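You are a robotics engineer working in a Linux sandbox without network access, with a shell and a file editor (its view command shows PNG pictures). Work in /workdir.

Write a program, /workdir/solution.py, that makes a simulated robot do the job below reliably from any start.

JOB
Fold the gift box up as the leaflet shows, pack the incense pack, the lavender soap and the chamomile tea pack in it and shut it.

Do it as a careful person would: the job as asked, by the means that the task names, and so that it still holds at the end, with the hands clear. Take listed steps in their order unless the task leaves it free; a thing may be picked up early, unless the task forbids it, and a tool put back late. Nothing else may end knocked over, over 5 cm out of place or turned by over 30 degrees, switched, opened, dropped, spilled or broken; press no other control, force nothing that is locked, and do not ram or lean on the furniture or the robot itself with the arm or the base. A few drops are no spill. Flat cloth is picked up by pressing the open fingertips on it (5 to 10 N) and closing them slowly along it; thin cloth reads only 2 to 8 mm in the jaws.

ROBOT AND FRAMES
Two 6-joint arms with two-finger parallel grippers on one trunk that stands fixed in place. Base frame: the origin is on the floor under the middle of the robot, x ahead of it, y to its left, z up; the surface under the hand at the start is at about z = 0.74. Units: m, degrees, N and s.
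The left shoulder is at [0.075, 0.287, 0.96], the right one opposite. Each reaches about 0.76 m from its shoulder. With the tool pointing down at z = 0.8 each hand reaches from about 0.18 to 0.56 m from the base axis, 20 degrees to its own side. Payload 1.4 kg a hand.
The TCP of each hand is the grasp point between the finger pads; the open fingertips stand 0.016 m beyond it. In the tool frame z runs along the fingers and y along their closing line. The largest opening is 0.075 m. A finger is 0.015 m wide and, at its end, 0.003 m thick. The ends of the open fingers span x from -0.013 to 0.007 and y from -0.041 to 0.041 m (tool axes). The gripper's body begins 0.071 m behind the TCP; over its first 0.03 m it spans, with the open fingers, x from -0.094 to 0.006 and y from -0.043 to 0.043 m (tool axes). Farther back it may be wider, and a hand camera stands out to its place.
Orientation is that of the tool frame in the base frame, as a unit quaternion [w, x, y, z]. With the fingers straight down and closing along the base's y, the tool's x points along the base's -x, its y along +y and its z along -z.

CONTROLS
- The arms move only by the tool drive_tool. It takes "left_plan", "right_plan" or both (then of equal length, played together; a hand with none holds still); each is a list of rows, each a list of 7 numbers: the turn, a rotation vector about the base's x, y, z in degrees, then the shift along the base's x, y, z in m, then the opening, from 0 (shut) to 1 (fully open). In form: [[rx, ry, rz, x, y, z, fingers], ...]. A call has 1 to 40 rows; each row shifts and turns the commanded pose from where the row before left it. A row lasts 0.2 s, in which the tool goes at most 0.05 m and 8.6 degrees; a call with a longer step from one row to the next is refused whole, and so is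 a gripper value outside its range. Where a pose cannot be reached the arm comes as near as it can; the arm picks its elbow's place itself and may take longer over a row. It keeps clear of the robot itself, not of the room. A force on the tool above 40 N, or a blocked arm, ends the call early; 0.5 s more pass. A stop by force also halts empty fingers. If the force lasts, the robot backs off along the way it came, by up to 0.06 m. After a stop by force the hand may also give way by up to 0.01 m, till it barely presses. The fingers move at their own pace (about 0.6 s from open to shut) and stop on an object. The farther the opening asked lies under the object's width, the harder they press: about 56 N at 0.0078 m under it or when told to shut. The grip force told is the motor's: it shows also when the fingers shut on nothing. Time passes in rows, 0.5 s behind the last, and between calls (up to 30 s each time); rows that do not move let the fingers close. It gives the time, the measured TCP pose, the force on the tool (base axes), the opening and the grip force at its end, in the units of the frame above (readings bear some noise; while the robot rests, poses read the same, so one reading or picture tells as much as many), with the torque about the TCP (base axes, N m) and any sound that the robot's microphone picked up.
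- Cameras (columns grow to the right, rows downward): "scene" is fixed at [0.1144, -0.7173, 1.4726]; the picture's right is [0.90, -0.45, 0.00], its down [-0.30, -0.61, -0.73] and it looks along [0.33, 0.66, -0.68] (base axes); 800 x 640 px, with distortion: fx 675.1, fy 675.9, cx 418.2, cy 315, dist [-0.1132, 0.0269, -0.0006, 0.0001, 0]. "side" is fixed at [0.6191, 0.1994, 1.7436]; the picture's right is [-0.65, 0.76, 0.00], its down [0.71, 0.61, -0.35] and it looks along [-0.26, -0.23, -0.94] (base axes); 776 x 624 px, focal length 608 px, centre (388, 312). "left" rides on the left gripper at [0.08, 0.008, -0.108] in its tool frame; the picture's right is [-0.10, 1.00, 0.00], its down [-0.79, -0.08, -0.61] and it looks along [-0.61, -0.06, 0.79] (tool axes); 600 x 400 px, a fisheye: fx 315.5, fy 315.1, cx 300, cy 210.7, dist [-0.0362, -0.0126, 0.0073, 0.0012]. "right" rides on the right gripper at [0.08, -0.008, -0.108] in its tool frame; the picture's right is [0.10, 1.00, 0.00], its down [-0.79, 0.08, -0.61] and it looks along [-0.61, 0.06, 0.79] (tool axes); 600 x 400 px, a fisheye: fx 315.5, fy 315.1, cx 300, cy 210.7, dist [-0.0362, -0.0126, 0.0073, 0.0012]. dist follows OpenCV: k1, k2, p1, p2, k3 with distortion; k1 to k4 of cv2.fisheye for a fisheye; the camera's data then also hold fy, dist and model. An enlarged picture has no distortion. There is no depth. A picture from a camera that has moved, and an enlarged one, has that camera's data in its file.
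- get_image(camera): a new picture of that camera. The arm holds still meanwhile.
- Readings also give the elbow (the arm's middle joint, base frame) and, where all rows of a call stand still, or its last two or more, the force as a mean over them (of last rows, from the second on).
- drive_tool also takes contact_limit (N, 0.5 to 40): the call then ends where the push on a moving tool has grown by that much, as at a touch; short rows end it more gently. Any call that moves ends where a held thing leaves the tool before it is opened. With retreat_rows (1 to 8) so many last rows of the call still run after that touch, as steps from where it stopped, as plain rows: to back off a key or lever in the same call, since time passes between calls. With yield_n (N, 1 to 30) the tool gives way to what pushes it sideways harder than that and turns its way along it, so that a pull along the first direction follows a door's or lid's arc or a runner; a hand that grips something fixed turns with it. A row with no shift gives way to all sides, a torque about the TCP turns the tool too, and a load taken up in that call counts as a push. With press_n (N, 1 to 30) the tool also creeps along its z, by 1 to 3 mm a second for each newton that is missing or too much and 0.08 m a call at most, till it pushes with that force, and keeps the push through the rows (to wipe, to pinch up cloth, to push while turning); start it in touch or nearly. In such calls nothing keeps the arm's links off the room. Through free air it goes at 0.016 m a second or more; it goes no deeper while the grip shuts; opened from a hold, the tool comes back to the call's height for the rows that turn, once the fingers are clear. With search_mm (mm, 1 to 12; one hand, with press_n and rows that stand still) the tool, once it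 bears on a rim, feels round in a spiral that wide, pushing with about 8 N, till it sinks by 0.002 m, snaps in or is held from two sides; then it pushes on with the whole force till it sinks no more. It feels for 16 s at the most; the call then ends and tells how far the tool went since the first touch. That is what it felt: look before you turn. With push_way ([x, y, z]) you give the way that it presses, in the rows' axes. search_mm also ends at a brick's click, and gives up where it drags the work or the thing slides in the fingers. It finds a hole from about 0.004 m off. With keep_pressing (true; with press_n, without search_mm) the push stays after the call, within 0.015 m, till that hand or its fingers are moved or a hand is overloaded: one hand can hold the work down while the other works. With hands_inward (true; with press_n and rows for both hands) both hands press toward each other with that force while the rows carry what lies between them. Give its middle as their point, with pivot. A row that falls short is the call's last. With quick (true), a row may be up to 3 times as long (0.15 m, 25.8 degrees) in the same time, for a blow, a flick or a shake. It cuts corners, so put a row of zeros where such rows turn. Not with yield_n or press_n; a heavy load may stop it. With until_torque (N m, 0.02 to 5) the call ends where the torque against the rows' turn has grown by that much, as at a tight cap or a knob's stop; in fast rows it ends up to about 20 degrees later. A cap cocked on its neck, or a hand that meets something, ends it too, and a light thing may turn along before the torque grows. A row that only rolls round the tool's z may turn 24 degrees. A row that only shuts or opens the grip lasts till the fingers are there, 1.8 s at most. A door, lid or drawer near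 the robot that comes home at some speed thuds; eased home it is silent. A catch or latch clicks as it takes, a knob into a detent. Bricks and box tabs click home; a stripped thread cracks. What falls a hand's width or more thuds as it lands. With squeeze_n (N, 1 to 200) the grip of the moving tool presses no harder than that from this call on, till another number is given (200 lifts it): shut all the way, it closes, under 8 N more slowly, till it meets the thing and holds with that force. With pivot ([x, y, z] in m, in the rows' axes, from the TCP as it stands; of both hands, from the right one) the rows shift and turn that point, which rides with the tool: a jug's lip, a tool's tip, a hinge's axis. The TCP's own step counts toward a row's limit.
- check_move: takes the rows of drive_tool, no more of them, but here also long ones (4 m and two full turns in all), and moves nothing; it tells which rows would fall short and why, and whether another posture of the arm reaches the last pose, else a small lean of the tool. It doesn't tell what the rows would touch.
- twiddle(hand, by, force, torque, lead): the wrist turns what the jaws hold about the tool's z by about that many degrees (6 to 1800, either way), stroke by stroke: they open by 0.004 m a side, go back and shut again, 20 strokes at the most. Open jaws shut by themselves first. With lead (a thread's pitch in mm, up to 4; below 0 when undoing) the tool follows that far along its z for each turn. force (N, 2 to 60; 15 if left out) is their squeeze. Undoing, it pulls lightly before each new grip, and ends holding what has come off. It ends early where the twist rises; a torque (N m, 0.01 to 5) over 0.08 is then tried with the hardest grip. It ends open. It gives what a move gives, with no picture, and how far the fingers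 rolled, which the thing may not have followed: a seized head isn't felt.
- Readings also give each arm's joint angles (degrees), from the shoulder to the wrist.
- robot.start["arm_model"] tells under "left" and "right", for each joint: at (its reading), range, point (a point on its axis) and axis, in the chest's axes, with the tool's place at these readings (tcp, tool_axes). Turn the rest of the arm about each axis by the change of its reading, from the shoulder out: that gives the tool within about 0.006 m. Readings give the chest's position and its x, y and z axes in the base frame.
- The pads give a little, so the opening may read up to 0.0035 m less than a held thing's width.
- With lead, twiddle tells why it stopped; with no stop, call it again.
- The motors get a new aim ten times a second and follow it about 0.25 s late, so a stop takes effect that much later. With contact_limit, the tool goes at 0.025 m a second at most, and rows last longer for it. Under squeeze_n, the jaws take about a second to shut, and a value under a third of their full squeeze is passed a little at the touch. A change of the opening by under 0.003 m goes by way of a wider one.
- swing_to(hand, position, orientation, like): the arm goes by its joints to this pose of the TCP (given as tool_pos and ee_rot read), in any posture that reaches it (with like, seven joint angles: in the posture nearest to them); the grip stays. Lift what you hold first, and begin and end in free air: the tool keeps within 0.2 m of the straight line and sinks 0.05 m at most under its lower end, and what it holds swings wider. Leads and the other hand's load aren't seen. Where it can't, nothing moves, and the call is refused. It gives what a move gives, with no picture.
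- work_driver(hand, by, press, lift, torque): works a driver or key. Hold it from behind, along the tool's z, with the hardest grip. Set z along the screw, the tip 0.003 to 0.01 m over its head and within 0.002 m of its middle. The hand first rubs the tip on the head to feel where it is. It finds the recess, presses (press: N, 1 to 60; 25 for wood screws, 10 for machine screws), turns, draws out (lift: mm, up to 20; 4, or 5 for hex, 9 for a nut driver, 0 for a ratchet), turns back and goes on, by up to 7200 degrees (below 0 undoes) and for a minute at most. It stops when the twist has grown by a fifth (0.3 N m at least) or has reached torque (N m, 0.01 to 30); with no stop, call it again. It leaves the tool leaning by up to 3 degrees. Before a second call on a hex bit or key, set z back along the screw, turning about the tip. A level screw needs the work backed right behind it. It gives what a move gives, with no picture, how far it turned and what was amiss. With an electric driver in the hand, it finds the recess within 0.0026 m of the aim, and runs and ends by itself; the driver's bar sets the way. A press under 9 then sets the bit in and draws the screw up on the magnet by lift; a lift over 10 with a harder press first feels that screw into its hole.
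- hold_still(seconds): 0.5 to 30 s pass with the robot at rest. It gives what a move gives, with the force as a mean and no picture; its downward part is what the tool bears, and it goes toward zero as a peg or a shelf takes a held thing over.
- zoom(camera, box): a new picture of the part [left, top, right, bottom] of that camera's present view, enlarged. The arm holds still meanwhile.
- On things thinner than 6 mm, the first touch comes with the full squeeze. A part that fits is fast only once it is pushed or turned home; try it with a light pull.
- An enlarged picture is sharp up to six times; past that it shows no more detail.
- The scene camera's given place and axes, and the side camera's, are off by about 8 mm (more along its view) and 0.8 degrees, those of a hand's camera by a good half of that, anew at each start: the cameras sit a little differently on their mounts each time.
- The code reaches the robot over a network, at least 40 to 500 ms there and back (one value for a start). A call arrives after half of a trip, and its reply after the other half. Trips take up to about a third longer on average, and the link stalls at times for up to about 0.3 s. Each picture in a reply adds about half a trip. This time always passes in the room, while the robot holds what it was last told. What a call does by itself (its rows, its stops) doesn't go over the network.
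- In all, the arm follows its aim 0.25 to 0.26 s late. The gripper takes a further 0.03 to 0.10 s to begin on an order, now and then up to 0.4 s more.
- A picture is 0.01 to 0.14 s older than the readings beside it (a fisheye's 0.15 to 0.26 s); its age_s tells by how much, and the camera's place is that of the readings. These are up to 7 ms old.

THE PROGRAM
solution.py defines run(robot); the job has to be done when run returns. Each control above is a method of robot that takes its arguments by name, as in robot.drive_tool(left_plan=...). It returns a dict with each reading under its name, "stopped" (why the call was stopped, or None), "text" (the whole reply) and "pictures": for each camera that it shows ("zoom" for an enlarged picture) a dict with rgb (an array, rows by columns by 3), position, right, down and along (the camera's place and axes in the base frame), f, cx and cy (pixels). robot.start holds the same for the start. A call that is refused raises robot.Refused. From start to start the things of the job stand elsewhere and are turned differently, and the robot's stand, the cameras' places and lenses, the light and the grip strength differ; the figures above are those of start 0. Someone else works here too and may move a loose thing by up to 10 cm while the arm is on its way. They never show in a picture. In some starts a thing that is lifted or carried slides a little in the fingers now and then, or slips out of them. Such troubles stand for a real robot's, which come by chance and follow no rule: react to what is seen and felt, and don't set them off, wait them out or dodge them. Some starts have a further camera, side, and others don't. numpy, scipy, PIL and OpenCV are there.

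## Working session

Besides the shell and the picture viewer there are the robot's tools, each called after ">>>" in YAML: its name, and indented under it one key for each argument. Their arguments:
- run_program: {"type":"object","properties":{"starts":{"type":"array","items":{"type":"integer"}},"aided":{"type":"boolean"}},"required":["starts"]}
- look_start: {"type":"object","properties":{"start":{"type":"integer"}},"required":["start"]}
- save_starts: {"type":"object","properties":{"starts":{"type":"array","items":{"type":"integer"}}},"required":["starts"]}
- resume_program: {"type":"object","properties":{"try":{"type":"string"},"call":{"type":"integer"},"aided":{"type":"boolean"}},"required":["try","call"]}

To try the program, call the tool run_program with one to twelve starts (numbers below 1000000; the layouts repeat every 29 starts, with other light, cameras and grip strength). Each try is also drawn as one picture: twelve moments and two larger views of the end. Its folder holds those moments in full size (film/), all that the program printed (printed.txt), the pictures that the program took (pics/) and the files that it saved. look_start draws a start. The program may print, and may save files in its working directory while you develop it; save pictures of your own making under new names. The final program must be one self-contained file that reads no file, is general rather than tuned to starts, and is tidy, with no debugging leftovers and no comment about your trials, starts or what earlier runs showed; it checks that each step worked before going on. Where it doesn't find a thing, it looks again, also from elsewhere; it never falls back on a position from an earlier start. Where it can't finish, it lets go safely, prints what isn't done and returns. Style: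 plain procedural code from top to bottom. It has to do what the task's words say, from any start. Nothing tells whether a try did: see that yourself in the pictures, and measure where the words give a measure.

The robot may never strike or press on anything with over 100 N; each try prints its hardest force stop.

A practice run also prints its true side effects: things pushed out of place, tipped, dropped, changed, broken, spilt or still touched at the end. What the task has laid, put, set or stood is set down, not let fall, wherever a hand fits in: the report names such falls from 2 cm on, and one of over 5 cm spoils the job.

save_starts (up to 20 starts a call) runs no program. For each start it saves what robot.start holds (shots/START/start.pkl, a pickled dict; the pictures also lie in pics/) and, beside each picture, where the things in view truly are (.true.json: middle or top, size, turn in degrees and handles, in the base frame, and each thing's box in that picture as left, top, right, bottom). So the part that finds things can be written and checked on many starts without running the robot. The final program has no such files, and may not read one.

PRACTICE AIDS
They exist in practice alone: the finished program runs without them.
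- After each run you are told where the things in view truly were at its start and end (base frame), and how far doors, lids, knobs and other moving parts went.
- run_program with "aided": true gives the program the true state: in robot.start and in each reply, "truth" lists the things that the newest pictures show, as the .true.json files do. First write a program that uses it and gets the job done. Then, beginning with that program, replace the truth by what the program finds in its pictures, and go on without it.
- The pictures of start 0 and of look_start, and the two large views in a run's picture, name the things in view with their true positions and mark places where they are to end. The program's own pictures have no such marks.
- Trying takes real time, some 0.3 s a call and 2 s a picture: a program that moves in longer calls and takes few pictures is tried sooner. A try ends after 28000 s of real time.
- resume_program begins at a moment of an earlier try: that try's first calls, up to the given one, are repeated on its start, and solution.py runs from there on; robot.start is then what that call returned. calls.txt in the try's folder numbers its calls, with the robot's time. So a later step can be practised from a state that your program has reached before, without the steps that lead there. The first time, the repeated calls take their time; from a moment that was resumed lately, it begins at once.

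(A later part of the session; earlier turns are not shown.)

```bash
cd /workdir; cat fin/1_model.py fin/3_motion.py
```

```text
"""Folds the gift box up from its flat blank, packs the three things in it and shuts it.

Lengths are in mm, angles in degrees. The box frame has its origin on the table under the middle of the box's floor,
X across the box and away from the robot, Y toward the lid and Z up. The steps are written for a lid that lies to the
robot's left; where it lies to the right, all readings, pictures and orders are mirrored.
"""
import re
from collections import namedtuple
from contextlib import suppress
from itertools import product
from types import SimpleNamespace

import cv2
import numpy as np
from scipy.optimize import least_squares, minimize
from scipy.spatial.transform import Rotation

TABLE = 740.0
CARD = 2.8
X, Y, Z = np.eye(3)
SIDE = {'left': 1, 'right': -1}
ITEMS = {'incense pack': (130, 30, 20), 'lavender soap': (75, 46, 20), 'chamomile tea pack': (80, 50, 21)}

Pose = namedtuple('Pose', 'p R grip')

link = SimpleNamespace()
arms = {hand: SimpleNamespace() for hand in SIDE}
box = SimpleNamespace()
items = {}


class Mishap(Exception):
    """A step did not go as planned."""


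def check(condition, complaint):
    if not condition:
        raise Mishap(complaint)


# ---------------------------------------------------------------- geometry

def turn(vector):
    """Rotation matrix of a rotation vector in degrees."""
    return cv2.Rodrigues(np.radians(np.array(vector, float)))[0]


def turn_of(R):
    return np.degrees(Rotation.from_matrix(R).as_rotvec())


def norm(v):
    return np.linalg.norm(v, axis=-1)


def unit(v):
    return v / (norm(v)[..., None] + 1e-9)


def heading(v):
    return np.degrees(np.arctan2(v[1], v[0]))


def both_halves(half):
    """An outline that is symmetric in X, from its half at X > 0."""
    return half + [(-x, y) for x, y in half[::-1]]


def blank_panels():
    """name: (parent, a point on the crease, the axis about which it folds up, its outline in the flat blank).
    The names that end in + lie at X > 0, those in - at X < 0."""
    panels = {
        'floor': (None, (0, 0), Z, both_halves([(91.6, -81.5), (91.6, 81.5)])),
        'front': ('floor', (0, -81.5), -X, both_halves([(93, -131), (93, -81.5)])),
        'top': ('front', (0, -129.6), -X, both_halves([(89, -136.5), (89, -129.6)])),
        'inner': ('top', (0, -136.5), -X, both_halves([(86.3, -183.3), (89, -136.5)])),
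        'back': ('floor', (0, 81.5), X, both_halves([(91.4, 81.5), (91.4, 130.8)])),
        'lid': ('back', (0, 129.6), X, both_halves([(88.2, 129.6), (88.2, 284)])),
        'flap': ('lid', (0, 282.5), X, both_halves([(82.5, 282.5), (71, 324)])),
    }
    for s in (1, -1):
        side = named('side', s)
        for name, parent, point, axis, outline in (
                ('side', 'floor', (91.6, 0), -s * Y, [(91.6, -79), (139.8, -79), (139.8, 79), (91.6, 79)]),
                ('ear', side, (0, -78.3), -X, [(95, -78.3), (95, -138.7), (128.2, -138.7), (138, -118), (138, -78.3)]),
                ('rear', side, (0, 78.3), X, [(95, 78.3), (138, 78.3), (138, 114.5), (128.1, 134.4), (95, 134.4)]),
                ('tab', 'inner', (0, 0), Z, [(33, -183.3), (33, -186.3), (68, -186.3), (68, -183.3)]),
                ('wing', 'lid', (87.2, 0), -s * Y, [(87.2, 136.5), (96, 138.4), (103.6, 143.2), (116.6, 159.4),
                                                    (127.5, 180.5), (127.5, 262), (87.2, 277)])):
            panels[named(name, s)] = (parent, (s * point[0], point[1]), axis, [(s * x, y) for x, y in outline][::s])
    return panels


def named(kind, s):
    return kind + ('+' if s > 0 else '-')


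PANELS = blank_panels()


def panel_frames(angles):
    """For each panel (R, t), which carry a point of the flat blank to its place in the box frame."""
    frames = {None: (np.eye(3), CARD / 2 * Z)}
    for name, (parent, point, axis, _) in PANELS.items():
        R, t = frames[parent]
        fold, point = turn(axis * angles.get(name, 0)), np.array([*point, 0.0])
        frames[name] = (R @ fold, t + R @ (point - fold @ point))
    return frames


def stacked_frames(angles):
    frames = panel_frames(angles)
    return np.array([frames[name][0] for name in PANELS]), np.array([frames[name][1] for name in PANELS])


def points_round(outline, spacing):
    """Points along a closed outline, with its corners."""
    corners = np.array(outline, float)
    return np.vstack([np.linspace(a, b, int(norm(b - a) / spacing) + 1, endpoint=False)
                      for a, b in zip(corners, np.roll(corners, -1, 0))])


def cuboid(size, centre, yaw):
    rim = points_round(both_halves([(size[0] / 2, -size[1] / 2), (size[0] / 2, size[1] / 2)]), 45)
    return np.vstack([np.c_[rim, np.full(len(rim), z)] for z in (-size[2] / 2, size[2] / 2)]) @ turn(yaw * Z).T + centre


def shoulder(hand):
    return np.array([60.0, 300 * SIDE[hand], 960])


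def joint_margin(hand, pose):
    """How far (degrees) the arm's tightest joint stays from its limit at this pose (base frame); below 0 out of reach."""
    wrist = pose.p - pose.R @ [44, 0, 166.3] - shoulder(hand)
    swing = turn(heading(wrist) * Z)
    along = swing.T @ pose.R[:, 2]
    pitch, lean = np.degrees([np.arctan2(-along[0], -along[2]), np.arcsin(along[1])])
    reach = swing.T @ wrist - 20 * X + turn(pitch * Y) @ (74 * Z)
    upper, fore = 264, np.hypot(245, 60)
    cosine = (reach @ reach - upper ** 2 - fore ** 2) / (2 * upper * fore)
    if cosine > 1:
        return upper + fore - norm(reach) - 12
    bend = np.arccos(max(cosine, -1))
    lift = np.degrees(np.arctan2(reach[0], reach[2]) - np.arctan2(fore * np.sin(bend), upper + fore * np.cos(bend)))
    elbow = np.degrees(bend - np.arctan2(245, 60))
    roll = heading((swing @ turn(pitch * Y) @ turn(lean * X)).T @ -pose.R[:, 0])
    return min(88 - abs(lift), 85 - abs(elbow), 88 - abs(pitch - lift - elbow + 90), 88 - abs(lean), 118 - abs(roll),
               np.degrees(bend) - 12)


def hand_balls(pose):
    """The hand's bulk as balls round the camera, the motor, the fingers and their sliders: their centres and radii."""
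    fingers = [(x, s * (y + pose.grip / 2), z, 14) for s in (1, -1) for x, y, z in ((-12, -5, -5), (-84, 10, -58), (-7, 10, -62))]
    balls = np.array([(82, 0, -120, 30), (-44, 0, -100, 45), *fingers])
    return pose.p + balls[:, :3] @ pose.R.T, balls[:, 3]


def at_ease(hand, pose):
    """Whether the arm reaches this pose (base frame) and the room above it, clear of the robot's own stand."""
    centres, radii = hand_balls(pose)
    return (centres[:, 0] - radii).min() > 177 and min(joint_margin(hand, shifted(pose, up * Z)) for up in (0, 45)) > 6


# ---------------------------------------------------------------- talking to the robot

HIGH = TABLE + 245
ANYWHERE = (20, 6)


def real(hand):
    """The robot's own name for this hand."""
    return hand if link.mirror > 0 else {'left': 'right', 'right': 'left'}[hand]


def reflection():
    return np.diag([1.0, link.mirror, 1.0])


def reading(reply, hand):
    w, x, y, z = reply[real(hand) + '_ee_rot']
    M = reflection()
    return Pose(M @ reply[real(hand) + '_tool_pos'] * 1000, M @ Rotation.from_quat([x, y, z, w]).as_matrix() @ M,
                reply[real(hand) + '_grip_width'] * 1000)


def take_stock(mirror):
    """Sets the arms' state up from the latest readings, plain (1) or mirrored (-1). A hand truly lies off its reading
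    by a shift and a turn: `bias` is their usual size, `error` what the latest look showed."""
    link.mirror = mirror
    for hand, arm in arms.items():
        arm.read = arm.command = reading(link.reply, hand)
        arm.error = arm.bias = (np.zeros(3), np.eye(3))
        arm.cast = None
        tool, camera = reading(link.robot.start, hand), link.robot.start['pictures'][real(hand)]
        axes = reflection() @ np.array([camera['right'], camera['down'], camera['along']]).T * [mirror, 1, 1]
        arm.mount = (tool.R.T @ (reflection() @ camera['position'] * 1000 - tool.p),
                     tool.R.T @ Rotation.from_matrix(axes).as_matrix())


def ask(control, **arguments):
    """Calls one of the robot's controls, and counts the clicks that it hears."""
    try:
        reply = getattr(link.robot, control)(**arguments)
    except link.robot.Refused as refusal:
        raise Mishap(f'the robot refused a call ({refusal})')
    link.clicks += sum(line.count('click') for line in reply['text'].split('\n') if line.startswith('heard'))
    dev_called(reply)  #D
    return reply


def call(control, **arguments):
    link.reply = ask(control, **arguments)
    for hand, arm in arms.items():
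        arm.read = reading(link.reply, hand)
    return link.reply


def wait(seconds):
    call('hold_still', seconds=float(seconds))


def picture(hand):
    """A new picture of this hand's camera, with its colours sorted and its place as well as it is known."""
    arm = arms[hand]
    camera = ask('get_image', camera=real(hand))['pictures'][real(hand)]
    rgb = cv2.GaussianBlur(camera['rgb'][:, ::link.mirror].astype(np.float32), (0, 0), 0.7)
    if arm.cast is None:
        arm.cast = colour_cast(rgb)
    p, R = arm.read.p + arm.error[0], arm.error[1] @ arm.read.R
    view = SimpleNamespace(rgb=rgb * np.exp([-arm.cast[0], 0, -arm.cast[1]]).astype(np.float32), dist=camera['dist'],
                           focal=np.array([camera['f'], camera['fy']]), tool=p, eye=p + R @ arm.mount[0], axes=R @ arm.mount[1],
                           centre=np.array([camera['cx'] if link.mirror > 0 else rgb.shape[1] - 1 - camera['cx'], camera['cy']]))
    view.hidden = own_hand(view, arm.mount, arm.read.grip)
    view.colours = sort_colours(view)
    view.evidence = card_evidence(view)
    dev_view(hand, view)  #D
    return view


# ---------------------------------------------------------------- poses

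def aim(yaw, pitch=0, roll=0):
    """Tool axes with the fingers down and the camera's side toward `yaw`. The fingers then swing toward the camera's
    side by `pitch`, and along their closing line by `roll`."""
    return turn(yaw * Z) @ np.diag([1.0, -1, -1]) @ turn(pitch * Y) @ turn(-roll * X)


def tip_at(point, R, grip=0, finger=0):
    """The pose that puts the end of one finger's pad (1 or -1), or the middle between both (0), at this point."""
    return Pose(np.array(point, float) - R @ [0, finger * grip / 2, 16], R, grip)


def tip_of(pose):
    return pose.p + 16 * pose.R[:, 2]


def shifted(pose, shift, grip=None):
    return Pose(pose.p + shift, pose.R, pose.grip if grip is None else grip)


def backed(pose, distance):
    return shifted(pose, -distance * pose.R[:, 2])


def swung(pose, point, vector):
    R = turn(vector)
    return Pose(point + R @ (pose.p - point), R @ pose.R, pose.grip)


def to_box(pose):
    return Pose(box.axes.T @ (pose.p - box.origin), box.axes.T @ pose.R, pose.grip)


def to_base(pose):
    return Pose(box.origin + box.axes @ pose.p, box.axes @ pose.R, pose.grip)


def corrected(hand, pose):
    """A pose in the arm's own terms, as it truly lies in the box frame."""
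    shift, R = arms[hand].error
    return to_box(Pose(pose.p + shift, R @ pose.R, pose.grip))


def measured(hand):
    return corrected(hand, arms[hand].read)


def commanded(hand):
    return corrected(hand, arms[hand].command)


def sink(hand, point, force):
    """How far the command must lie below this point of the box frame for the soft arm to press on it with that force."""
    return force * norm((box.origin + box.axes @ point - shoulder(hand))[:2]) ** 2 / 1.05e5


# ---------------------------------------------------------------- moving

def between(a, b, speed=30, spin=7):
    shift, vector = b.p - a.p, turn_of(b.R @ a.R.T)
    count = int(max(1, np.ceil(norm(shift) / speed - 1e-6), np.ceil(norm(vector) / spin - 1e-6)))
    return [Pose(a.p + shift * f, turn(vector * f) @ a.R, a.grip + (b.grip - a.grip) * f if b.grip else 0)
            for f in np.arange(1, count + 1) / count]


def row(a, b):
    M = reflection()
    return [*map(float, M @ turn_of(b.R @ a.R.T) * link.mirror), *map(float, M @ (b.p - a.p) / 1000), float(min(b.grip / 75, 1))]


def drive(paths, jolts=0, **options):
    """Plays the hands' paths, one pose a row. A call that breaks off harmlessly is taken up again, and so many
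    stops by force as `jolts` allows."""
    breaks = 0
    while any(paths.values()):
        count = min(40, max(map(len, paths.values())))
        plans = {}
        for hand, path in paths.items():
            path += [path[-1] if path else arms[hand].command] * (count - len(path))
            plans[real(hand) + '_plan'] = [row(a, b) for a, b in zip([arms[hand].command] + path, path[:count])]
        reply = call('drive_tool', **plans, **options)
        stop = reply['stopped'] or ''
        short = [hand for hand in paths if re.search(f'^{real(hand)}.*reach', reply['text'], re.MULTILINE)]
        stopped_row = re.search(r'row (\d+)', stop)
        done = min(int(stopped_row[1]), count) if stopped_row else count
        for hand, arm in arms.items():
            if hand in paths:
                arm.command, paths[hand] = paths[hand][done - 1], paths[hand][done:]
            if stop or hand in short:
                goal, arm.command = arm.command, arm.read._replace(grip=arm.command.grip)
                if hand in paths and (stop or paths[hand] or norm(goal.p - arm.read.p) > (15 if breaks else 6)):
                    paths[hand] = between(arm.command, goal) + paths[hand] + [(paths[hand] or [goal])[-1]]
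        breaks += bool(stop or short)
        jolts -= bool(stop) and 'left the tool' not in stop
        check(jolts >= 0, 'the arm met something')
        check(breaks < 4, 'the arm cannot follow its path')


def move(speed=30, spin=7, linger=1, **ways):
    """Takes each hand that is named through its poses, which are given in the box frame."""
    paths = {}
    for hand, poses in ways.items():
        path, (shift, R) = [arms[hand].command], arms[hand].error
        for pose in map(to_base, poses):
            path += between(path[-1], Pose(pose.p - shift, R.T @ pose.R, pose.grip), speed, spin)
        paths[hand] = path[1:] + path[-1:] * linger
    drive(paths)


def go(hand, *poses, **pace):
    move(**{hand: poses}, **pace)


def nudge(hand, shift, **pace):
    go(hand, shifted(commanded(hand), shift), **pace)


def jaws(hand, opening, squeeze=200):
    """Opens or shuts the fingers, and gives the width at which they stand."""
    drive({hand: [arms[hand].command._replace(grip=opening)] * (3 if opening else 5)}, jolts=2, squeeze_n=squeeze)
    dev_state('jaws', hand)  #D
    return arms[hand].read.grip


def settle(hand, pose, near, rounds=3):
    """Corrects the command until the soft arm has truly come to this pose."""
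    for _ in range(rounds):
        now, command = measured(hand), commanded(hand)
        shift, R = pose.p - now.p, pose.R @ now.R.T
        if norm(shift) < near and norm(turn_of(R)) < 1:
            return
        go(hand, Pose(command.p + shift, R @ command.R, pose.grip))


def within_reach(hand, pose):
    """This pose (base frame), moved toward or away from the shoulder, or else also set upright, as far as the arm needs it."""
    out = (pose.p - shoulder(hand)) * [1, 1, 0]
    steps = sorted((step for step in range(-400, 200, 10) if norm(out) + step > 220), key=abs)
    poses = (Pose(pose.p + step * unit(out), R, pose.grip) for R in (pose.R, aim(heading(pose.R[:, 0]), -10)) for step in steps)
    return next((near for near in poses if joint_margin(hand, near) > 8), pose)


def travel(hand, goal):
    """To a pose (box frame) over the top of everything; the wrist turns by way of its middle position."""
    arms[hand].error = arms[hand].bias
    start, end = (within_reach(hand, pose._replace(p=np.r_[pose.p[:2], max(pose.p[2], HIGH)]))
                  for pose in (arms[hand].command, to_base(goal)))
    middle = (start.p + end.p) / 2
    middle = within_reach(hand, Pose(middle, aim(heading(shoulder(hand) - middle)), goal.grip))
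    go(hand, *map(to_box, (start, middle, end)), goal, spin=8)


def rest_pose(hand):
    return to_box(Pose(np.array([290.0, 330 * SIDE[hand], HIGH]), aim(180), 75))


def let_go():
    """Opens the fingers, draws them off whatever they touch and takes both hands up out of the way."""
    for hand, arm in arms.items():
        arm.error = arm.bias
        if arm.command.grip < 30 and arm.read.grip > 1:
            jaws(hand, min(arm.read.grip + 16, 75))
    for hand in sorted(SIDE, key=lambda hand: -arms[hand].read.p[2]):
        if arms[hand].read.p[2] < HIGH - 20:
            with suppress(Mishap):
                go(hand, backed(measured(hand)._replace(grip=arms[hand].command.grip), 60), speed=15)
        travel(hand, rest_pose(hand))


# ---------------------------------------------------------------- keeping track of the box

def look(hand, free=None, slack=(8, 3), moved=False, guesses=(), least=20):
    """Measures the box, and the creases in `free`, with this hand's camera. What differs from the expected is put down
    to the arm's error or, if the box may have `moved`, to the box. `guesses` are other states it may be in.
    `slack` is the expected error of its place and turn; at `least` so many points of its edges must agree."""
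    arm = arms[hand]
    view, places = picture(hand), [(box.origin, box.axes)]
    if slack == ANYWHERE:
        places += likely_places([view], box.angles, *places[0], range(-100, 101, 25), range(-100, 101, 25), range(-24, 25, 12))
    fit = fit_box(view, places, [box.angles] + [{**box.angles, **guess} for guess in guesses], free or {}, slack)
    dev_fit(hand, fit, free, slack, guesses)  #D
    check(fit.count >= least and fit.bare < 0.3, 'the box is not as it was thought to be')
    box.angles = fit.angles
    R = fit.axes @ arm.mount[1].T
    p = fit.eye - R @ arm.mount[0]
    if moved:
        box.axes = turn(turn_of(arm.bias[1] @ arm.read.R @ R.T)[2] * Z)
        box.origin = np.r_[(arm.read.p - box.axes @ p)[:2], TABLE]
    arm.error = (box.origin + box.axes @ p - arm.read.p, box.axes @ R @ arm.read.R.T)


def other_angles(name, angles):
    """After a mishap, a crease may stand at any of these angles."""
    return [{name: angle} for angle in angles] if link.attempt else []


def survey():
    """Four pictures of the table from high up, from other places at each attempt."""
    views, aside = [], (0, 40, -40, 70)[link.attempt % 4]
    for arm in arms.values():
        arm.error = arm.bias
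    for x, y, outward, pitch in ((360, 290, -60, 8), (320, 240, 25, 0)):
        move(**{hand: [to_box(Pose(np.array([x, s * (y + aside), HIGH]), aim(180 + s * outward, pitch), 0))]
                for hand, s in SIDE.items()}, spin=8, linger=3)
        views += [picture(hand) for hand in SIDE]
    move(**{hand: [rest_pose(hand)] for hand in SIDE})
    return views


def find_box(views, yaws, spread, guesses=({},)):
    """Searches the whole table for the box, turned by one of these angles give or take `spread`, in one of these states."""
    free = {'back': 12, 'lid': 8} if box.angles.get('back', 0) > 10 else {}
    fits = []
    for yaw, guess in product(yaws, guesses):
        angles = {**box.angles, **guess}
        for place in likely_places(views, angles, TABLE * Z, turn(yaw * Z), range(220, 550, 40), range(-280, 281, 40),
                                   range(-spread, spread + 1, 15)):
            state = fit_silhouette(views, *place, angles, free, (30, 10))[1:]
            fits.append((sum(fit_silhouette([view], *state, {}, (25, 5))[0] for view in views), state))
    score, (box.origin, box.axes, box.angles) = max(fits, key=lambda fit: fit[0])
    link.note('find_box', [round(fit[0]) for fit in fits], dev_box())  #D
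    check(score > 600, 'the box is not to be seen')
```

```bash
cd /workdir; cat fin/5_items.py fin/6_run.py fin/dev.py
```

```text
# ---------------------------------------------------------------- the things to pack

# In the box frame: X, Y and the direction of the long side; and the corners of the room that each thing may take up,
# clear of the wings, the flap and the things that follow it.
PLACES = {'incense pack': (0, 48, 0), 'lavender soap': (38, -19, 90), 'chamomile tea pack': (-36, -19, 90)}
ROOM = {'incense pack': ((-81, 24), (81, 78)), 'lavender soap': ((2, -67), (81, 76)), 'chamomile tea pack': ((-81, -67), (81, 76))}
WORK_AREA = np.float32(both_halves([(70, -280), (165, -160), (165, 290), (110, 350)]))
WORK_PLACES = ((341, -91, 16), (371, -100, -1), EAR_PLACE, (388, -118, 7), (372, -20, 0))
OPEN = {**{named(kind, s): 90 for kind in ('side', 'ear', 'rear', 'wing') for s in (1, -1)}, **ROLLED, 'back': 24, 'lid': 16, 'flap': 73}
OPEN_BOX = np.vstack(panel_rims(OPEN)) + [*PACKING_PLACE, TABLE]


def find_items(views):
    link.views = views
    for name in ITEMS:
        fits = [fit for view in views if (fit := spot_item(view, name))]
        items[name] = max(fits, key=lambda fit: fit.quality, default=None)
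        dev_item('survey', name)  #D


def look_at_item(hand, name):
    items[name] = spot_item(picture(hand), name, give=1.5)
    dev_item('near', name)  #D
    check(items[name], 'it is not where it was seen')


def best_grasp(name, hands=SIDE, card=None):
    """The plainest grasp across the thing that an arm reaches past the box, or past these points of `card`: its
    awkwardness, the hand and the pose (base frame). With none, the awkwardness is infinite."""
    item, width = items[name], ITEMS[name][1]
    card = np.vstack(panel_rims(box.angles)) @ box.axes.T + box.origin if card is None else card
    grip, floor = (width + 20, CARD) if inside_box(name) else (75, 0)
    grasps = [(np.inf, None, None)]
    for hand, flip, skew, pitch, lean in product(hands, (0, 180), (0, 15, -15, 28, -28), (-15, -25, -35, -45, -5), (0, 10, -10)):
        pose = tip_at([*item.centre[:2], TABLE + floor + 4.5 + 0.6 * abs(lean)], aim(item.yaw + flip + skew, pitch, lean), grip)
        if at_ease(hand, pose):
            centres, radii = hand_balls(pose)
            clash = max(0, (radii[:, None] + 32 - norm(centres[:, None] - card)).max())
            far = norm(pose.p - shoulder(hand)) / 1000
            grasps.append((abs(skew) / 10 + abs(lean) / 5 + abs(pitch + 15) / 40 + clash / 4 + far / 2, hand, pose))
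    return min(grasps, key=lambda grasp: grasp[0])


def shoving_way(name, hand):
    """The first and last pose (base frame) of shut fingers that push the thing toward the middle of the arm's reach."""
    item = items[name]
    way = unit((shoulder(hand) + 400 * X - item.centre) * [1, 1, 0])
    half = np.array(ITEMS[name]) / 2
    depth = (half / (abs(way @ turn(item.yaw * Z)) + 1e-6)).min()
    ways = []
    for gap, yaw, pitch, lean in product((20, 10, 0), range(0, 360, 15), (-10, -25, -45), (0, 20, -20, 35, -35, 50, -50)):
        start = tip_at([*(item.centre - (depth + gap) * way)[:2], TABLE + 6], aim(yaw, pitch, lean))
        end = shifted(start, (gap + 60) * way)
        if start.R[2, 2] < -0.6 and at_ease(hand, start) and at_ease(hand, end):
            ways.append((abs(lean) - pitch - 30 * abs(start.R[:, 1] @ way) - 3 * gap, start, end))
    check(ways, 'no hand reaches it')
    return min(ways, key=lambda way: way[0])[1:]


def shove(name):
    hand = min(SIDE, key=lambda hand: norm(items[name].centre - shoulder(hand)))
    travel(hand, to_box(shifted(shoving_way(name, hand)[0], 45 * Z)))
    look_at_item(hand, name)
    start, end = map(to_box, shoving_way(name, hand))
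    travel(hand, shifted(start, 45 * Z))
    settle(hand, shifted(start, 30 * Z), 3, rounds=2)
    nudge(hand, -30 * Z, speed=8)
    nudge(hand, end.p - start.p, speed=10)
    dev_state('shoved', hand)  #D
    go(hand, shifted(end, 45 * Z), linger=2)
    look_at_item(hand, name)


def pick_up(name):
    """Gives the hand and the pose (base frame) in which it has gripped the thing."""
    for _ in range(3):
        if not best_grasp(name)[1]:
            shove(name)
    _, hand, pose = best_grasp(name)
    check(hand, 'no hand reaches it')
    travel(hand, to_box(within_reach(hand, shifted(pose, 100 * Z))))
    for _ in range(5):
        before = pose
        look_at_item(hand, name)
        pose = best_grasp(name, [hand])[2]
        check(pose, 'this hand does not reach it')
        low = arms[hand].read.p[2] < pose.p[2] + 60
        if low and norm(pose.p - before.p) < 12 and norm(turn_of(pose.R @ before.R.T)) < 17:
            break
        if norm(turn_of(pose.R @ before.R.T)) > 90:
            travel(hand, to_box(shifted(pose, 45 * Z)))
        go(hand, to_box(shifted(pose, 45 * Z)), spin=8)
    settle(hand, to_box(shifted(pose, 32 * Z)), 2, rounds=2)
    nudge(hand, -32 * Z, speed=8)
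    dev_state('grasp', hand)  #D
    check(to_base(measured(hand)).p[2] < pose.p[2] + 9, 'a finger landed on something')
    check(-5 < jaws(hand, 0, 20) - ITEMS[name][1] < 22, 'the fingers missed it')
    return hand, pose


def holds(hand, name):
    return arms[hand].command.grip == 0 and arms[hand].read.grip > ITEMS[name][1] - 12


def put_down(hand, name, pose):
    """Lowers the held thing to this pose (box frame), lets go of it and draws the fingers up."""
    settle(hand, shifted(pose, 55 * Z), 1.5, rounds=2)
    check(holds(hand, name), 'it slipped out of the fingers')
    nudge(hand, -57 * Z, speed=10)
    check(measured(hand).p[2] < pose.p[2] + 9, 'it has come down on something')
    jaws(hand, min(arms[hand].read.grip + 10, 75))
    nudge(hand, 70 * Z, speed=20)


def in_the_way(name, centre, yaw):
    """How deep the thing would lie in the room that the blank and the hands need."""
    rim = cuboid(ITEMS[name], centre, yaw)
    here = np.array([*box.origin[:2], heading(box.axes[:, 0])])
    depths = []
    for x, y, turned in (*np.linspace(here, WORK_PLACES[0], 3), *WORK_PLACES):
        points = (rim - [x, y, 0]) @ turn(turned * Z)
        depths += [cv2.pointPolygonTest(WORK_AREA, tuple(point[:2]), True) for point in points[:len(rim) // 2]]
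    return max(0, *depths)


def parking_place(name, hand, grasp):
    """A pose (base frame) that sets the thing down on free cloth, out of the way and easy to reach."""
    places = []
    for x, y in product(range(280, 620, 30), range(310, 560, 30)):
        centre = np.array([x, y * SIDE[hand], TABLE + 10])
        yaw = heading(shoulder(hand) - centre)
        twist = turn((yaw - heading(np.cross(grasp.R[:, 1], -Z))) * Z)
        pose = Pose(centre * [1, 1, 0] + twist @ ((grasp.p - items[name].centre) * [1, 1, 0]) + grasp.p[2] * Z, twist @ grasp.R, 75)
        if not at_ease(hand, pose) or not at_ease(hand, tip_at(centre, aim(yaw, -25), 75)):
            continue
        ground = cuboid(np.add(ITEMS[name], (70, 50, 0)) * [1, 1, 0], centre - 10 * Z, yaw)
        uvs = [pixels(view, ground)[None] for view in link.views]
        cloth = sum(sample(view.colours['cloth'] + view.colours[name], uv) for view, uv in zip(link.views, uvs))
        seen = sum(sample(np.float32(view.hidden == 0), uv) for view, uv in zip(link.views, uvs))
        crowding = sum(max(0, 130 - norm(other.centre - centre)) for other in items.values() if other and other is not items[name])
        cost = norm(centre - items[name].centre) + 30 * in_the_way(name, centre, yaw) + 30 * crowding + 1500 * (cloth <= seen / 2).mean()
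        places.append((cost, centre, yaw, pose))
    check(places, 'there is no place to put it')
    return min(places, key=lambda place: place[0])[1:]


def park(name):
    """Puts a thing aside if it lies where the box is to be folded, or where no hand can grip it squarely."""
    check(items[name], 'it is not to be seen')
    for _ in range(3):
        if best_grasp(name, card=OPEN_BOX)[0] < 1 and in_the_way(name, items[name].centre, items[name].yaw) < 8:
            return
        hand, grasp = pick_up(name)
        centre, yaw, pose = parking_place(name, hand, grasp)
        go(hand, *(to_box(shifted(p, 45 * Z, 0)) for p in (grasp, pose)), speed=20, spin=6)
        put_down(hand, name, to_box(shifted(pose, 0, 0)))
        look_at_item(hand, name)
        travel(hand, rest_pose(hand))
        if norm(items[name].centre - centre) < 30 and best_grasp(name, card=OPEN_BOX)[0] < 1:
            return


def inside_box(name):
    return (abs((items[name].centre - box.origin) @ box.axes)[:2] < (90, 85)).all()


def lies_well(name):
    rim = ((cuboid(ITEMS[name], items[name].centre, items[name].yaw) - box.origin) @ box.axes)[:, :2]
    return (rim > ROOM[name][0]).all() and (rim < ROOM[name][1]).all()


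def carry_in(hand, name, grasp):
    """Carries the thing low, past the open lid, and sets it down on the box's floor. If that fails, it is put back."""
    x, y, direction = PLACES[name]
    start = to_box(shifted(grasp, 0, 0))
    height = tip_of(start)[2] + (0 if inside_box(name) else CARD)

    def pose(x, y, height, yaw):
        twist = turn((yaw - heading(np.cross(start.R[:, 1], -Z))) * Z)
        return tip_at([x, y, height], twist @ start.R)
    yaw = max((direction, direction + 180), key=lambda yaw: joint_margin(hand, to_base(pose(x, y, 60, yaw))))
    way = [start, shifted(start, 40 * Z)]
    if start.p[1] > 130:
        corner = np.array([160, max(start.p[1] - 60, 150)])
        way += [pose(*(start.p[:2] + corner) / 2, 60, 165), pose(*corner, 60, 100), pose(155, 110, 90, 95), pose(120, 25, 90, 95)]
    else:
        way += [shifted(start, 80 * Z)]
    way += [pose(x, y, 85, yaw)]
    way_back = [to_base(pose) for pose in way[::-1]]
    go(hand, *way[1:], speed=25, spin=8)
    try:
        check(holds(hand, name), 'it slipped out of the fingers')
        look(hand, slack=ANYWHERE, moved=True)
        check(at_packing_place(45), 'the box has been moved')
        go(hand, pose(x, y, height + 60, yaw))
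        look(hand, slack=(6, 3), moved=True)
        put_down(hand, name, pose(x, y, height, yaw))
    except Mishap:
        if holds(hand, name):
            go(hand, *map(to_box, way_back[:-1]), speed=25, spin=8)
            put_down(hand, name, to_box(way_back[-1]))
        raise


def pack(name):
    check(items[name], 'it is not to be seen')
    inside = inside_box(name)
    if not at_packing_place(30):
        set_box_down()
    if inside:
        travel('left', tip_at([0, -10, 110], aim(120), 75))
        look('left', slack=ANYWHERE, moved=True)
        look_at_item('left', name)
        travel('left', rest_pose('left'))
        if lies_well(name):
            return
    elif best_grasp(name)[0] >= 1.5:
        park(name)
    hand, grasp = pick_up(name)
    carry_in(hand, name, grasp)
    jaws(hand, 75)
    look(hand, slack=(6, 3))
    look_at_item(hand, name)
    travel(hand, rest_pose(hand))
    check(lies_well(name), 'it does not lie well in the box')


# ---------------------------------------------------------------- the job

def start_afresh(step):
    """After a mishap: hands off, and a new look at the whole table."""
    let_go()
    if step is not find_blank:
        views = survey()
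        find_box(views, [heading(box.axes[:, 0])], 30, LID_STATES if step is shut_lid else ({},))
        if step in (park, pack):
            find_items(views)
        if step is not shut_lid:
            look_over_wall()
            travel('right', rest_pose('right'))


def carry_out(title, step, *arguments):
    """Tries a step a few times, and tells whether it worked."""
    for link.attempt in range(4):
        try:
            link.note('==', title, link.attempt)  #D
            if link.attempt:
                start_afresh(step)
            step(*arguments)
            return True
        except Mishap as mishap:
            print(f'{title}: {mishap}')
            link.note('!!', mishap)  #D
    return False


def run(robot):
    link.robot, link.reply, link.clicks = robot, robot.start, 0
    take_stock(1)
    place_box(0, 0, 0)
    box.angles, box.folded = {}, set()
    steps = [('find the blank', find_blank),
             *((f'clear the {name} out of the way', park, name) for name in ITEMS),
             ('fold the far side up', fold_side, 1),
             ('fold the near side up', fold_side, -1),
             ('fold the ears in', fold_ears),
             ('fold and lock the front wall', fold_front_wall),
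             ('raise the back wall', raise_back_wall),
             ('fold the near wing', fold_wing, -1),
             ('fold the far wing', fold_wing, 1),
             ('fold the flap', fold_flap),
             ('set the box down for packing', set_box_down),
             *((f'pack the {name}', pack, name) for name in ITEMS),
             ('shut the lid', shut_lid)]
    for number, step in enumerate(steps):
        if not carry_out(*step):
            print('Not done:', '; '.join(title for title, *_ in steps[number:]))
            carry_out('let go', let_go)
            return
    print('The gift box is folded, packed and shut.')


# ---- dev only
import pickle
np.set_printoptions(suppress=True,precision=1,linewidth=200)
SH={'left side':'side-','right side':'side+','left front ear':'ear-','right front ear':'ear+','left back ear':'rear-','right back ear':'rear+','front wall':'front','wall top':'top','inner wall':'inner','back wall':'back','lid':'lid','left lid wing':'wing-','right lid wing':'wing+','lid flap':'flap'}
D=SimpleNamespace(log=[],true={},shown={},things={},views=[],n=0)
def _note(*a): D.log.append(f"{link.reply.get('time_s',0):.0f} "+' '.join(map(str,a)))
link.note=_note
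def _v(v): return ','.join(str(int(round(x))) for x in v)
def _truth(r):
    for t in r.get('truth',[]):
        if 'now' in t and t['name'][9:] in SH:
            n=SH[t['name'][9:]]; D.true[n if link.mirror>0 else n.translate({43:45,45:43})]=t['now']
        elif 'yaw' in t: D.things[t['name']]=t
def _pose(n):
    t=D.things.get(n)
    if t: return np.array(t['centre'])*1000*[1,link.mirror,1],(t['yaw'] if link.mirror>0 else 180-t['yaw'])
def dev_box():
    t=_pose('gift box'); return f"est {_v([*box.origin[:2],heading(box.axes[:,0])])}"+(f" true {_v([*t[0][:2],t[1]])}" if t else '')
def dev_called(r):
    _truth(r); D.n+=1
    if r.get('stopped'): _note('STOP',r['stopped'][:75])
    for l in r['text'].split('\n'):
        if not l.startswith(('stops so far','time_s','left_','right_','chest','left joints','right joints','stopped','picture','scene','taken','left:','right:')) and l.strip(): _note('>>',l[:5]+l[l.find('('):][:110] if 'reach' in l else l[:100])
def _changes():
    ch={k:v for k,v in D.true.items() if abs(v-D.shown.get(k,0))>1.5}; D.shown.update(ch); return ' '.join(f'{k}{v:.0f}' for k,v in ch.items())
def dev_state(tag,h):
    a=arms[h]; F=box.axes.T@reflection()@link.reply[real(h)+'_force']
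    _note(tag,h[0],f"w{a.read.grip:.1f} tip {_v(tip_of(measured(h)))} e {_v(measured(h).p-commanded(h).p)} F {_v(F)} |",_changes())
def dev_view(h,v): D.views.append(dict(h=h,t=link.reply.get('time_s',0),view={k:(np.clip(x,0,255).astype(np.uint8) if k=='rgb' else x) for k,x in vars(v).items() if k not in('colours','evidence','hidden')},mount=arms[h].mount,width=arms[h].read.grip,origin=box.origin,axes=box.axes,angles=dict(box.angles),true=dict(D.true),read=tuple(arms[h].read),pose=_pose('gift box'),q=link.reply[real(h)+'_joint angles'],mirror=link.mirror))
def dev_fit(h,f,free,slack,guesses):
    D.views[-1].update(fit={**vars(f),'angles':dict(f.angles)},free=free,slack=slack,guesses=guesses); R=f.axes@arms[h].mount[1].T; m=measured(h)
    _note(f"look#{len(D.views)-1} {h[0]} n{f.count} b{f.bare:.2f} d {_v(f.eye-R@arms[h].mount[0]-m.p)} t {_v(turn_of(R@m.R.T))}",*[f"{n}{f.angles[n]:.0f}({D.true.get(n,0):.0f})" for n in free or {}],dev_box())
def dev_item(tag,n):
    i=items[n]; t=_pose(n)
    _note(f'item#{len(D.views)-1}',tag,n[:7],i and f"q{i.quality:.2f} at {_v([*i.centre,i.yaw])} inbox {_v(box.axes.T@(i.centre-box.origin))}",i and t and f"err {_v([*(i.centre-t[0]),(i.yaw-t[1]+90)%180-90])}")
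_run=run
def run(robot):
    link.mirror=1; link.reply=robot.start; _truth(robot.start)
    try: _run(robot)
    finally:
        _note('END',D.n,'calls',{k:round(v) for k,v in D.true.items()}); open('log.txt','w').write('\n'.join(D.log)+'\n'); pickle.dump(D.views,open('views.pkl','wb'))
```

```bash
cd /workdir; sed -n 1,330p fin/4_box.py
```

```text
# ---------------------------------------------------------------- getting hold of the blank

EAR_PLACE = (381, -105, 11)


def place_box(x, y, yaw):
    """Moves the box frame, so that a hand which holds the box takes it along with its next move."""
    box.origin, box.axes = np.array([x, y, TABLE], float), turn(yaw * Z)


def flat_spot(hand, y, limits, shift=np.zeros(3), twist=0):
    """The pose (box frame) in which this hand touches the blank at this Y, where the arm will be most at ease once the
    blank has been shifted and twisted by so much."""
    x = np.clip(345 - (box.origin + box.axes @ (turn(twist * Z) @ (y * Y) + shift))[0], *limits)
    return tip_at([x, y, 0], box.axes.T @ aim(180 - 30 * SIDE[hand], -8))


def calibrate(hand):
    """Measures over the flat blank how the camera sits on this hand, and how the hand lies off its readings."""
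    arm, y = arms[hand], 160 if hand == 'left' else -45
    travel(hand, shifted(flat_spot(hand, y, (-55, 20)), 90 * Z, 75))
    look(hand, slack=ANYWHERE, moved=True)
    spot = shifted(flat_spot(hand, y, (-55, 20)), 45 * Z, 75)
    go(hand, spot, linger=3)
    arm.mount = calibrate_mount(picture(hand), arm.mount, arm.read.grip)
    seen, read = [], []
    for outward in (-30, 130):
        go(hand, shifted(spot, box.axes.T @ [0, outward * SIDE[hand], 45]), linger=3)
        look(hand, moved=True, least=50)
        seen.append(measured(hand))
        read.append(arm.read)
    seen_way, read_way = seen[1].p - seen[0].p, read[1].p - read[0].p
    tilt = turn((heading(read_way) - heading(seen_way)) * Z) @ seen[0].R @ read[0].R.T
    link.note('bias', hand, turn_of(tilt), [round(TABLE + a.p[2] - b.p[2], 1) for a, b in zip(seen, read)], round(norm(seen_way) - norm(read_way), 1))  #D
    check(abs(norm(seen_way) - norm(read_way)) < 10 and norm(turn_of(tilt)) < 10, 'the blank has moved meanwhile')
    arm.bias = ((TABLE + seen[0].p[2] - read[0].p[2]) * Z, tilt)
    look(hand, moved=True)
    travel(hand, rest_pose(hand))


def find_blank():
    """Finds the blank, calibrates both hands over it, and finds the things to pack."""
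    find_box(survey(), (0, 180), 60)
    if box.axes[0, 0] < 0:
        take_stock(-link.mirror)
        find_box(survey(), (0,), 60)
    for hand in SIDE:
        calibrate(hand)
    find_items(survey())


# Points on the blank's edge behind which a finger can hook (also at the opposite X), and the way in which it then pushes.
HOOKS = {'left': (((77, 303, 0), -X), ((127.5, 230, 0), -X), ((0, 324, 0), -Y), ((108, 269, 0), (-0.35, -0.94, 0))),
         'right': (((88, -165, 0), -X), ((0, -183.3, 0), Y))}


def hooked_way(hand, shift, twist):
    """The first and last pose of a finger that pushes this hand's end of the blank by an edge, if there is one. The
    finger trails behind the hand, or it would dig into the cloth."""
    hooks = HOOKS[hand] if hand == 'left' or box.angles.get('front', 0) < 5 else ()
    for lean, (point, push), s, turned in product((20, 32, 8), hooks, (1, -1), (0, 45, -45, 90, -90)):
        point, push = np.multiply([point, push], [s, 1, 1])
        step = turn(twist * Z) @ point + shift - point
        R = turn(lean * np.cross(Z, push)) @ aim(heading(push) + turned)
        way = tip_at(point - 16 * push, R), tip_at(point + step - 4 * push, R)
        if step @ push > max(4, 0.75 * norm(step), norm(shift) / 3 + abs(twist)) and all(at_ease(hand, to_base(p)) for p in way):
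            return way


def pressed_way(hand, shift, twist):
    """The same for a finger that presses on the card, and slips on it a good deal."""
    for y in (300, 260, 215, 160) if hand == 'left' else (-160, -105, -45) if box.angles.get('front', 0) < 5 else (-45,):
        spot = flat_spot(hand, y, (-60, 70) if box.angles.get('side+', 0) < 10 else (-15, 15), shift, twist)
        step = turn(twist * Z) @ spot.p + shift - spot.p
        way = spot, shifted(spot, step + min(14, 2 * norm(step)) * unit(step))
        if all(at_ease(hand, to_base(pose)) for pose in way):
            break
    return way


def drag_stroke(shift, twist, by_edge):
    ways = {hand: way for hand in SIDE if by_edge and (way := hooked_way(hand, shift, twist))}
    ways = ways or {hand: pressed_way(hand, shift, twist) for hand in SIDE}
    link.note('drag', shift[:2], round(twist), [(h[0], _v(tip_of(way[0])), round(heading(way[0].R[:, 0])), _v(way[0].R[:, 2] * 10)) for h, way in ways.items()])  #D
    move(**{hand: [shifted(start, 80 * Z), shifted(start, 12 * Z)] for hand, (start, _) in ways.items()}, spin=8)
    for stage, speed in ((0, 8), (1, 10)):
        move(**{hand: [shifted(way[stage], -(1 + sink(hand, way[stage].p, 4)) * Z)] for hand, way in ways.items()}, speed=speed)
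        [dev_state(f'  s{stage}', hand) for hand in ways]  #D
    lags = {hand: (tip_of(end) - tip_of(measured(hand))) * [1, 1, 0] for hand, (_, end) in ways.items()}
    move(**{hand: [shifted(commanded(hand), 0.8 * lag)] for hand, lag in lags.items()}, speed=6)
    [dev_state(f'  s2 {_v(tip_of(ways[hand][1]))}', hand) for hand in ways]  #D
    box.origin, box.axes = box.origin + box.axes @ shift, box.axes @ turn(twist * Z)
    move(**{hand: [shifted(measured(hand), up * Z, 0) for up in (5, 80)] for hand in ways}, speed=15)


def drag_box(x, y, yaw, near, judge='right'):
    """Slides the blank to this place with both hands, stroke by stroke, till the `judge` hand finds it near enough.
    After a stroke that has gained little, the fingers try the other way: on the card instead of at its edge, or back."""
    def still_to_go():
        return box.axes.T @ ([x, y, TABLE] - box.origin), turn_of(turn(yaw * Z) @ box.axes.T)[2]

    def miss():
        return max(norm(still_to_go()[0]), abs(still_to_go()[1]) / 0.4)
    if miss() < near and not link.attempt:
        return
    by_edge, before = True, np.inf
    for stroke in range(12):
        for hand in sorted(SIDE, key=lambda hand: hand != judge):
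            lookout = shifted(flat_spot(hand, 185 if hand == 'left' else -115, (-40, 15)), 95 * Z)
            (go if stroke else travel)(hand, lookout)
            look(hand, slack=ANYWHERE if hand == judge else (15, 4), moved=hand == judge)
            if miss() < 9 + 1.5 * stroke:
                return
        shift, twist = still_to_go()
        share = 1 / max(1, norm(shift) / 80, abs(twist) / 18)
        rest = norm(shift) + 3 * abs(twist)
        by_edge, before = by_edge == (rest < max(0.85 * before, before - 15)), rest
        drag_stroke(share * shift, share * twist, by_edge)
    raise Mishap('the blank does not slide to its place')


def holder_axes(hand):
    return aim(180, -15, -25 * SIDE[hand])


def hold_down(hand, x, y, force):
    depth = min(28, sink(hand, [x, y, 0], force)) - 4
    go(hand, tip_at([x, y, 70], holder_axes(hand)), tip_at([x, y, 12], holder_axes(hand)), speed=25)
    go(hand, tip_at([x, y, -depth], holder_axes(hand)), speed=8)


def lift_off(hand):
    go(hand, *(Pose(measured(hand).p + up * Z, holder_axes(hand), 0) for up in (5, 80)), speed=15)


def check_card(hand, complaint):
    check(1 < arms[hand].read.grip < 5, complaint)


def pinch_card(hand, name):
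    jaws(hand, 0)
    check_card(hand, f'the fingers missed the panel {name}')


def dwell(hand, name, seconds):
    """Card keeps about 0.6 of the angle at which it is held for some seconds, so every crease is overbent."""
    wait(seconds)
    dev_state('dwell', hand)  #D
    check_card(hand, f'the panel {name} slid out of the fingers')


# ---------------------------------------------------------------- leaflet, step 2: the sides

def pinch_ear(s):
    """The flat blank's only handle: the right hand grips a front ear from edge to edge, one finger in the cut beside it."""
    def pose(dx, dy, height):
        return tip_at([s * (92.9 + dx), -139.2 + dy, height], aim(90 - 5 * s), 43, -s)

    def touch(dx, dy):
        """Sets the fingers down, and gives the height at which the arm reads the inner one."""
        settle('right', pose(dx, dy, clear + 3.5), 0.7)
        look('right', slack=(4, 2), least=35)
        settle('right', pose(dx, dy, clear), 0.5)
        nudge('right', -(clear + depth) * Z, speed=4, linger=2)
        dev_state('down', 'right')  #D
        read = arms['right'].read
        return (tip_of(read) - s * 21.5 * read.R[:, 1])[2]
    go('right', pose(0, 0, 60), pose(5, -8, 24), linger=2)
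    look('right', slack=(12, 4), moved=True)
    clear, depth = 4.5 + box.angles.get(named('side', s), 0) / 8, 1 + sink('right', pose(0, 0, 0).p, 3)
    table = touch(4, -13)
    for dx, dy in ((0, 1.3), (0, 0), (-1, -0.7), (1, -0.7), (0, -1.5), (-2, -1.2), (2, -1.2)):
        nudge('right', (clear + depth + 6.5) * Z, speed=6)
        height = touch(dx, dy) - table
        link.note('height', round(height, 2))  #D
        if height < 1.3:
            return check(24 < jaws('right', 0) < 36, 'the ear slid out of the fingers')
    raise Mishap('the fingers find no hold on the ear')


def on_side(s, angle, radius, grip=0, height=0):
    """The left hand astride a side that stands at this angle, its tip that far from the crease."""
    R = turn(s * (90 - angle) * Y)
    return tip_at(np.array([91.6 * s, 42, CARD / 2 + height]) + radius * R[:, 2], R @ aim(90, -35), grip)


def fold_side(s):
    """The right hand raises the side a little by its ear. The left hand takes the side over and creases it."""
    name, other = named('side', s), named('side', -s)
    lean, raised, folding, end = (68, 52, (365, -100, 11), (371, -100, -1)) if s > 0 else (75, 50, (350, -100, 16), EAR_PLACE)
    drag_box(*((341, -91, 15) if s > 0 else (371, -100, -1)), near=0 if s > 0 else 20, judge='left')
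    go('left', tip_at([10, 120, 130], aim(105, -20), 54))

    def astride(angle, radius):
        aside = 35 * s * np.sin(np.radians(lean - min(angle, lean))) / np.sin(np.radians(lean))
        return shifted(on_side(s, lean, radius, 44), aside * X)

    def look_at_side(angle, guesses=()):
        go('left', shifted(astride(angle, 62), [-20 * s, 10, 15]), astride(angle, 58), speed=25)
        look('left', {other: 2, name: 6}, (10, 4), guesses=guesses)
    if link.attempt:
        look_at_side(raised, other_angles(name, (0, 25, 55, 85)))
        if box.angles[name] < 10:
            box.angles[name] = 0
        go('left', tip_at([10, 120, 130], aim(105, -20), 54))
    by_ear = box.angles.get(name, 0) < 42
    if by_ear:
        go('right', tip_at([50 * s, -150, 110], aim(120), 60))
        pinch_ear(s)
        held, start = commanded('right'), box.angles.get(name, 0)
        hinge = tip_of(held) - s * 21.5 * held.R[:, 1] + Z
        go('right', *(swung(held, hinge, -s * angle * Y) for angle in np.linspace(0, raised - start, 4)[1:]), spin=4)
        box.angles[name] = raised
        check(arms['right'].read.grip > 24, 'the ear slid out of the fingers')
    look_at_side(box.angles[name])
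    angle = box.angles[name]
    check(angle > 40, 'the side did not rise')
    settle('left', astride(angle, 50), 2, rounds=1)
    nudge('left', astride(angle, 20).p - measured('left').p, speed=12)
    settle('left', astride(angle, 20), 2.5, rounds=2)
    jaws('left', 0)
    if by_ear:
        jaws('right', 41)
        off = commanded('right')
        go('right', shifted(off, [0, -15, 18]), shifted(off, [0, -35, 25]), tip_at([100 * s, -190, 70], aim(90, 0, 30 * s), 50),
           tip_at([-60, -230, 110], aim(120), 60))
    check_card('left', 'the fingers missed the side')
    box.origin = box.origin + box.axes @ (astride(angle, 20).p - on_side(s, lean, 20).p)
    box.angles[name] = lean
    look('left', {name: 3}, (6, 3), moved=True)
    radius = np.clip(norm((tip_of(measured('left')) - [91.6 * s, 0, CARD / 2])[::2]), 14, 32)
    go('left', on_side(s, 90, radius, height=3), linger=0)
    place_box(*folding)
    press = -sink('left', 90 * s * X, 3)
    go('left', on_side(s, 90, radius, height=3), speed=12, spin=3)
    go('left', *(on_side(s, angle, radius, height=press) for angle in np.linspace(90, 150, 7)), spin=5, linger=2)
    box.angles.update({name: 85, named('ear', s): -13, named('rear', s): -13})
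    dwell('left', name, 10)
    go('left', *(on_side(s, angle, radius, height=press / 2) for angle in (134, 119, 103, 88)), on_side(s, 88, radius, height=3),
       spin=6, linger=0)
    place_box(*end)
    go('left', on_side(s, 88, radius, height=3), on_side(s, 88, radius, height=-1), speed=12, spin=3)
    jaws('left', 40)
    go('left', on_side(s, 90, 75, 40), speed=12, spin=3)
    look('left', {other: 2, name: 5}, (12, 4), moved=True)
    check(box.angles[name] > 74, 'the side sprang back')


# ---------------------------------------------------------------- leaflet, step 3: the four ears

def on_ear(name, angle, away, grip=0, height=29, skew=0):
    """A hand astride an ear from above, its camera toward the ear's free end or `away` from it."""
    s, end = (1 if name[-1] == '+' else -1), (1 if name.startswith('rear') else -1)
    direction = end * (90 + s * angle)
    point = np.array([92.6 * s, 78.3 * end, height + (0 if away else 2)]) + (31 if away else 43) * turn(direction * Z)[:, 0]
    return tip_at(point, aim(direction + 180 * away + s * end * skew), grip)


def fold_ear(hand, name, away, skew, entry):
    def pose(angle, grip, height):
        return on_ear(name, angle, away, grip, height, skew)
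    go(hand, entry, pose(-13, 40, 75), pose(-13, 40, 60), spin=8)
    look(hand, {'side+': 2, 'side-': 2, name: 5}, guesses=other_angles(name, (-13, 15, 45, 75)))
    start = box.angles[name]
    go(hand, pose(start, 40, 58), pose(start, 40, 29), speed=15)
    pinch_card(hand, name)
    go(hand, *(on_ear(name, angle, away) for angle in np.linspace(start + skew, 149, 9)), linger=2)
    dwell(hand, name, 8)
    go(hand, *(on_ear(name, angle, away) for angle in (128, 106, 85)), linger=0)
    jaws(hand, 24)
    box.angles[name] = 88
    box.folded.add(name)
    go(hand, on_ear(name, 85, away, 24, 70))


def fold_ears():
    drag_box(*EAR_PLACE, near=20)
    if not box.folded >= {'ear+', 'ear-', 'rear-'}:
        go('left', tip_at([0, 150, 120], aim(135, -15), 60), tip_at([55, 240, 80], holder_axes('left'), 60))
        hold_down('left', 55, 240, 7)
        for name, away, skew, entry in (('ear+', False, 0, tip_at([60, -130, 100], aim(200), 40)),
                                        ('ear-', True, 15, tip_at([0, -110, 90], aim(170), 40)),
                                        ('rear-', True, 0, tip_at([-70, 40, 90], aim(250), 40))):
            if name not in box.folded:
                fold_ear('right', name, away, skew, entry)
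    go('right', tip_at([-20, -60, 100], aim(180), 40), tip_at([0, -140, 80], holder_axes('right')))
    hold_down('right', 0, -150, 7)
    if measured('left').p[2] < 60:
        lift_off('left')
    if 'rear+' not in box.folded:
        fold_ear('left', 'rear+', False, 0, tip_at([70, 150, 90], aim(120), 40))
    lift_off('right')
    go('left', tip_at([40, 130, 130], aim(150), 40), rest_pose('left'))


# ---------------------------------------------------------------- leaflet, steps 4 and 5: the front wall

ROLLED = {'front': 90, 'top': 82, 'inner': 98, 'side+': 88, 'side-': 88}


def look_at_front():
    go('right', tip_at([0, -130, 130], aim(150), 40), tip_at([-70, -150, 120], aim(180, -25, 15), 60))
    guesses = [{'front': 0, 'top': 0, 'inner': 0}, {'front': 25, 'top': 0, 'inner': 0}, {'front': 52, 'top': 55, 'inner': 10},
               {'front': 52, 'top': 55, 'inner': 58}, ROLLED]
    look('right', {'front': 5, 'top': 5 if link.attempt else 0.5}, (12, 4), moved=True, guesses=guesses if link.attempt else ())


def start_front_crease():
    """Tips the box forward by a side, so that the table bends the front wall up enough for a finger to get under it."""
    def pose(tilt, grip=0, height=24, press=0):
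        return shifted(swung(tip_at([92.3, -42, height], aim(90, -25), grip), -81.5 * Y, tilt * X), -press * Z)
    go('right', tip_at([60, -80, 110], aim(130), 40), pose(0, 40, 62))
    look('right', {'side+': 2, 'side-': 2}, moved=True)
    go('right', pose(0, 40, 58), pose(0, 40), speed=15)
    pinch_card('right', 'side+')
    go('right', *(pose(tilt, press=3) for tilt in np.linspace(0, 55, 6)), spin=4, linger=2)
    box.angles['front'] = 24
    wait(5)
    go('right', *(pose(tilt) for tilt in np.linspace(55, 0, 6)), spin=4)
    jaws('right', 40)
    go('right', pose(0, 40, 70))


def on_wall(height, grip, roll=0, inward=0):
    return tip_at([0, inward - 78.3, height], aim(180, -10, roll), grip)


def roll_front_wall():
```

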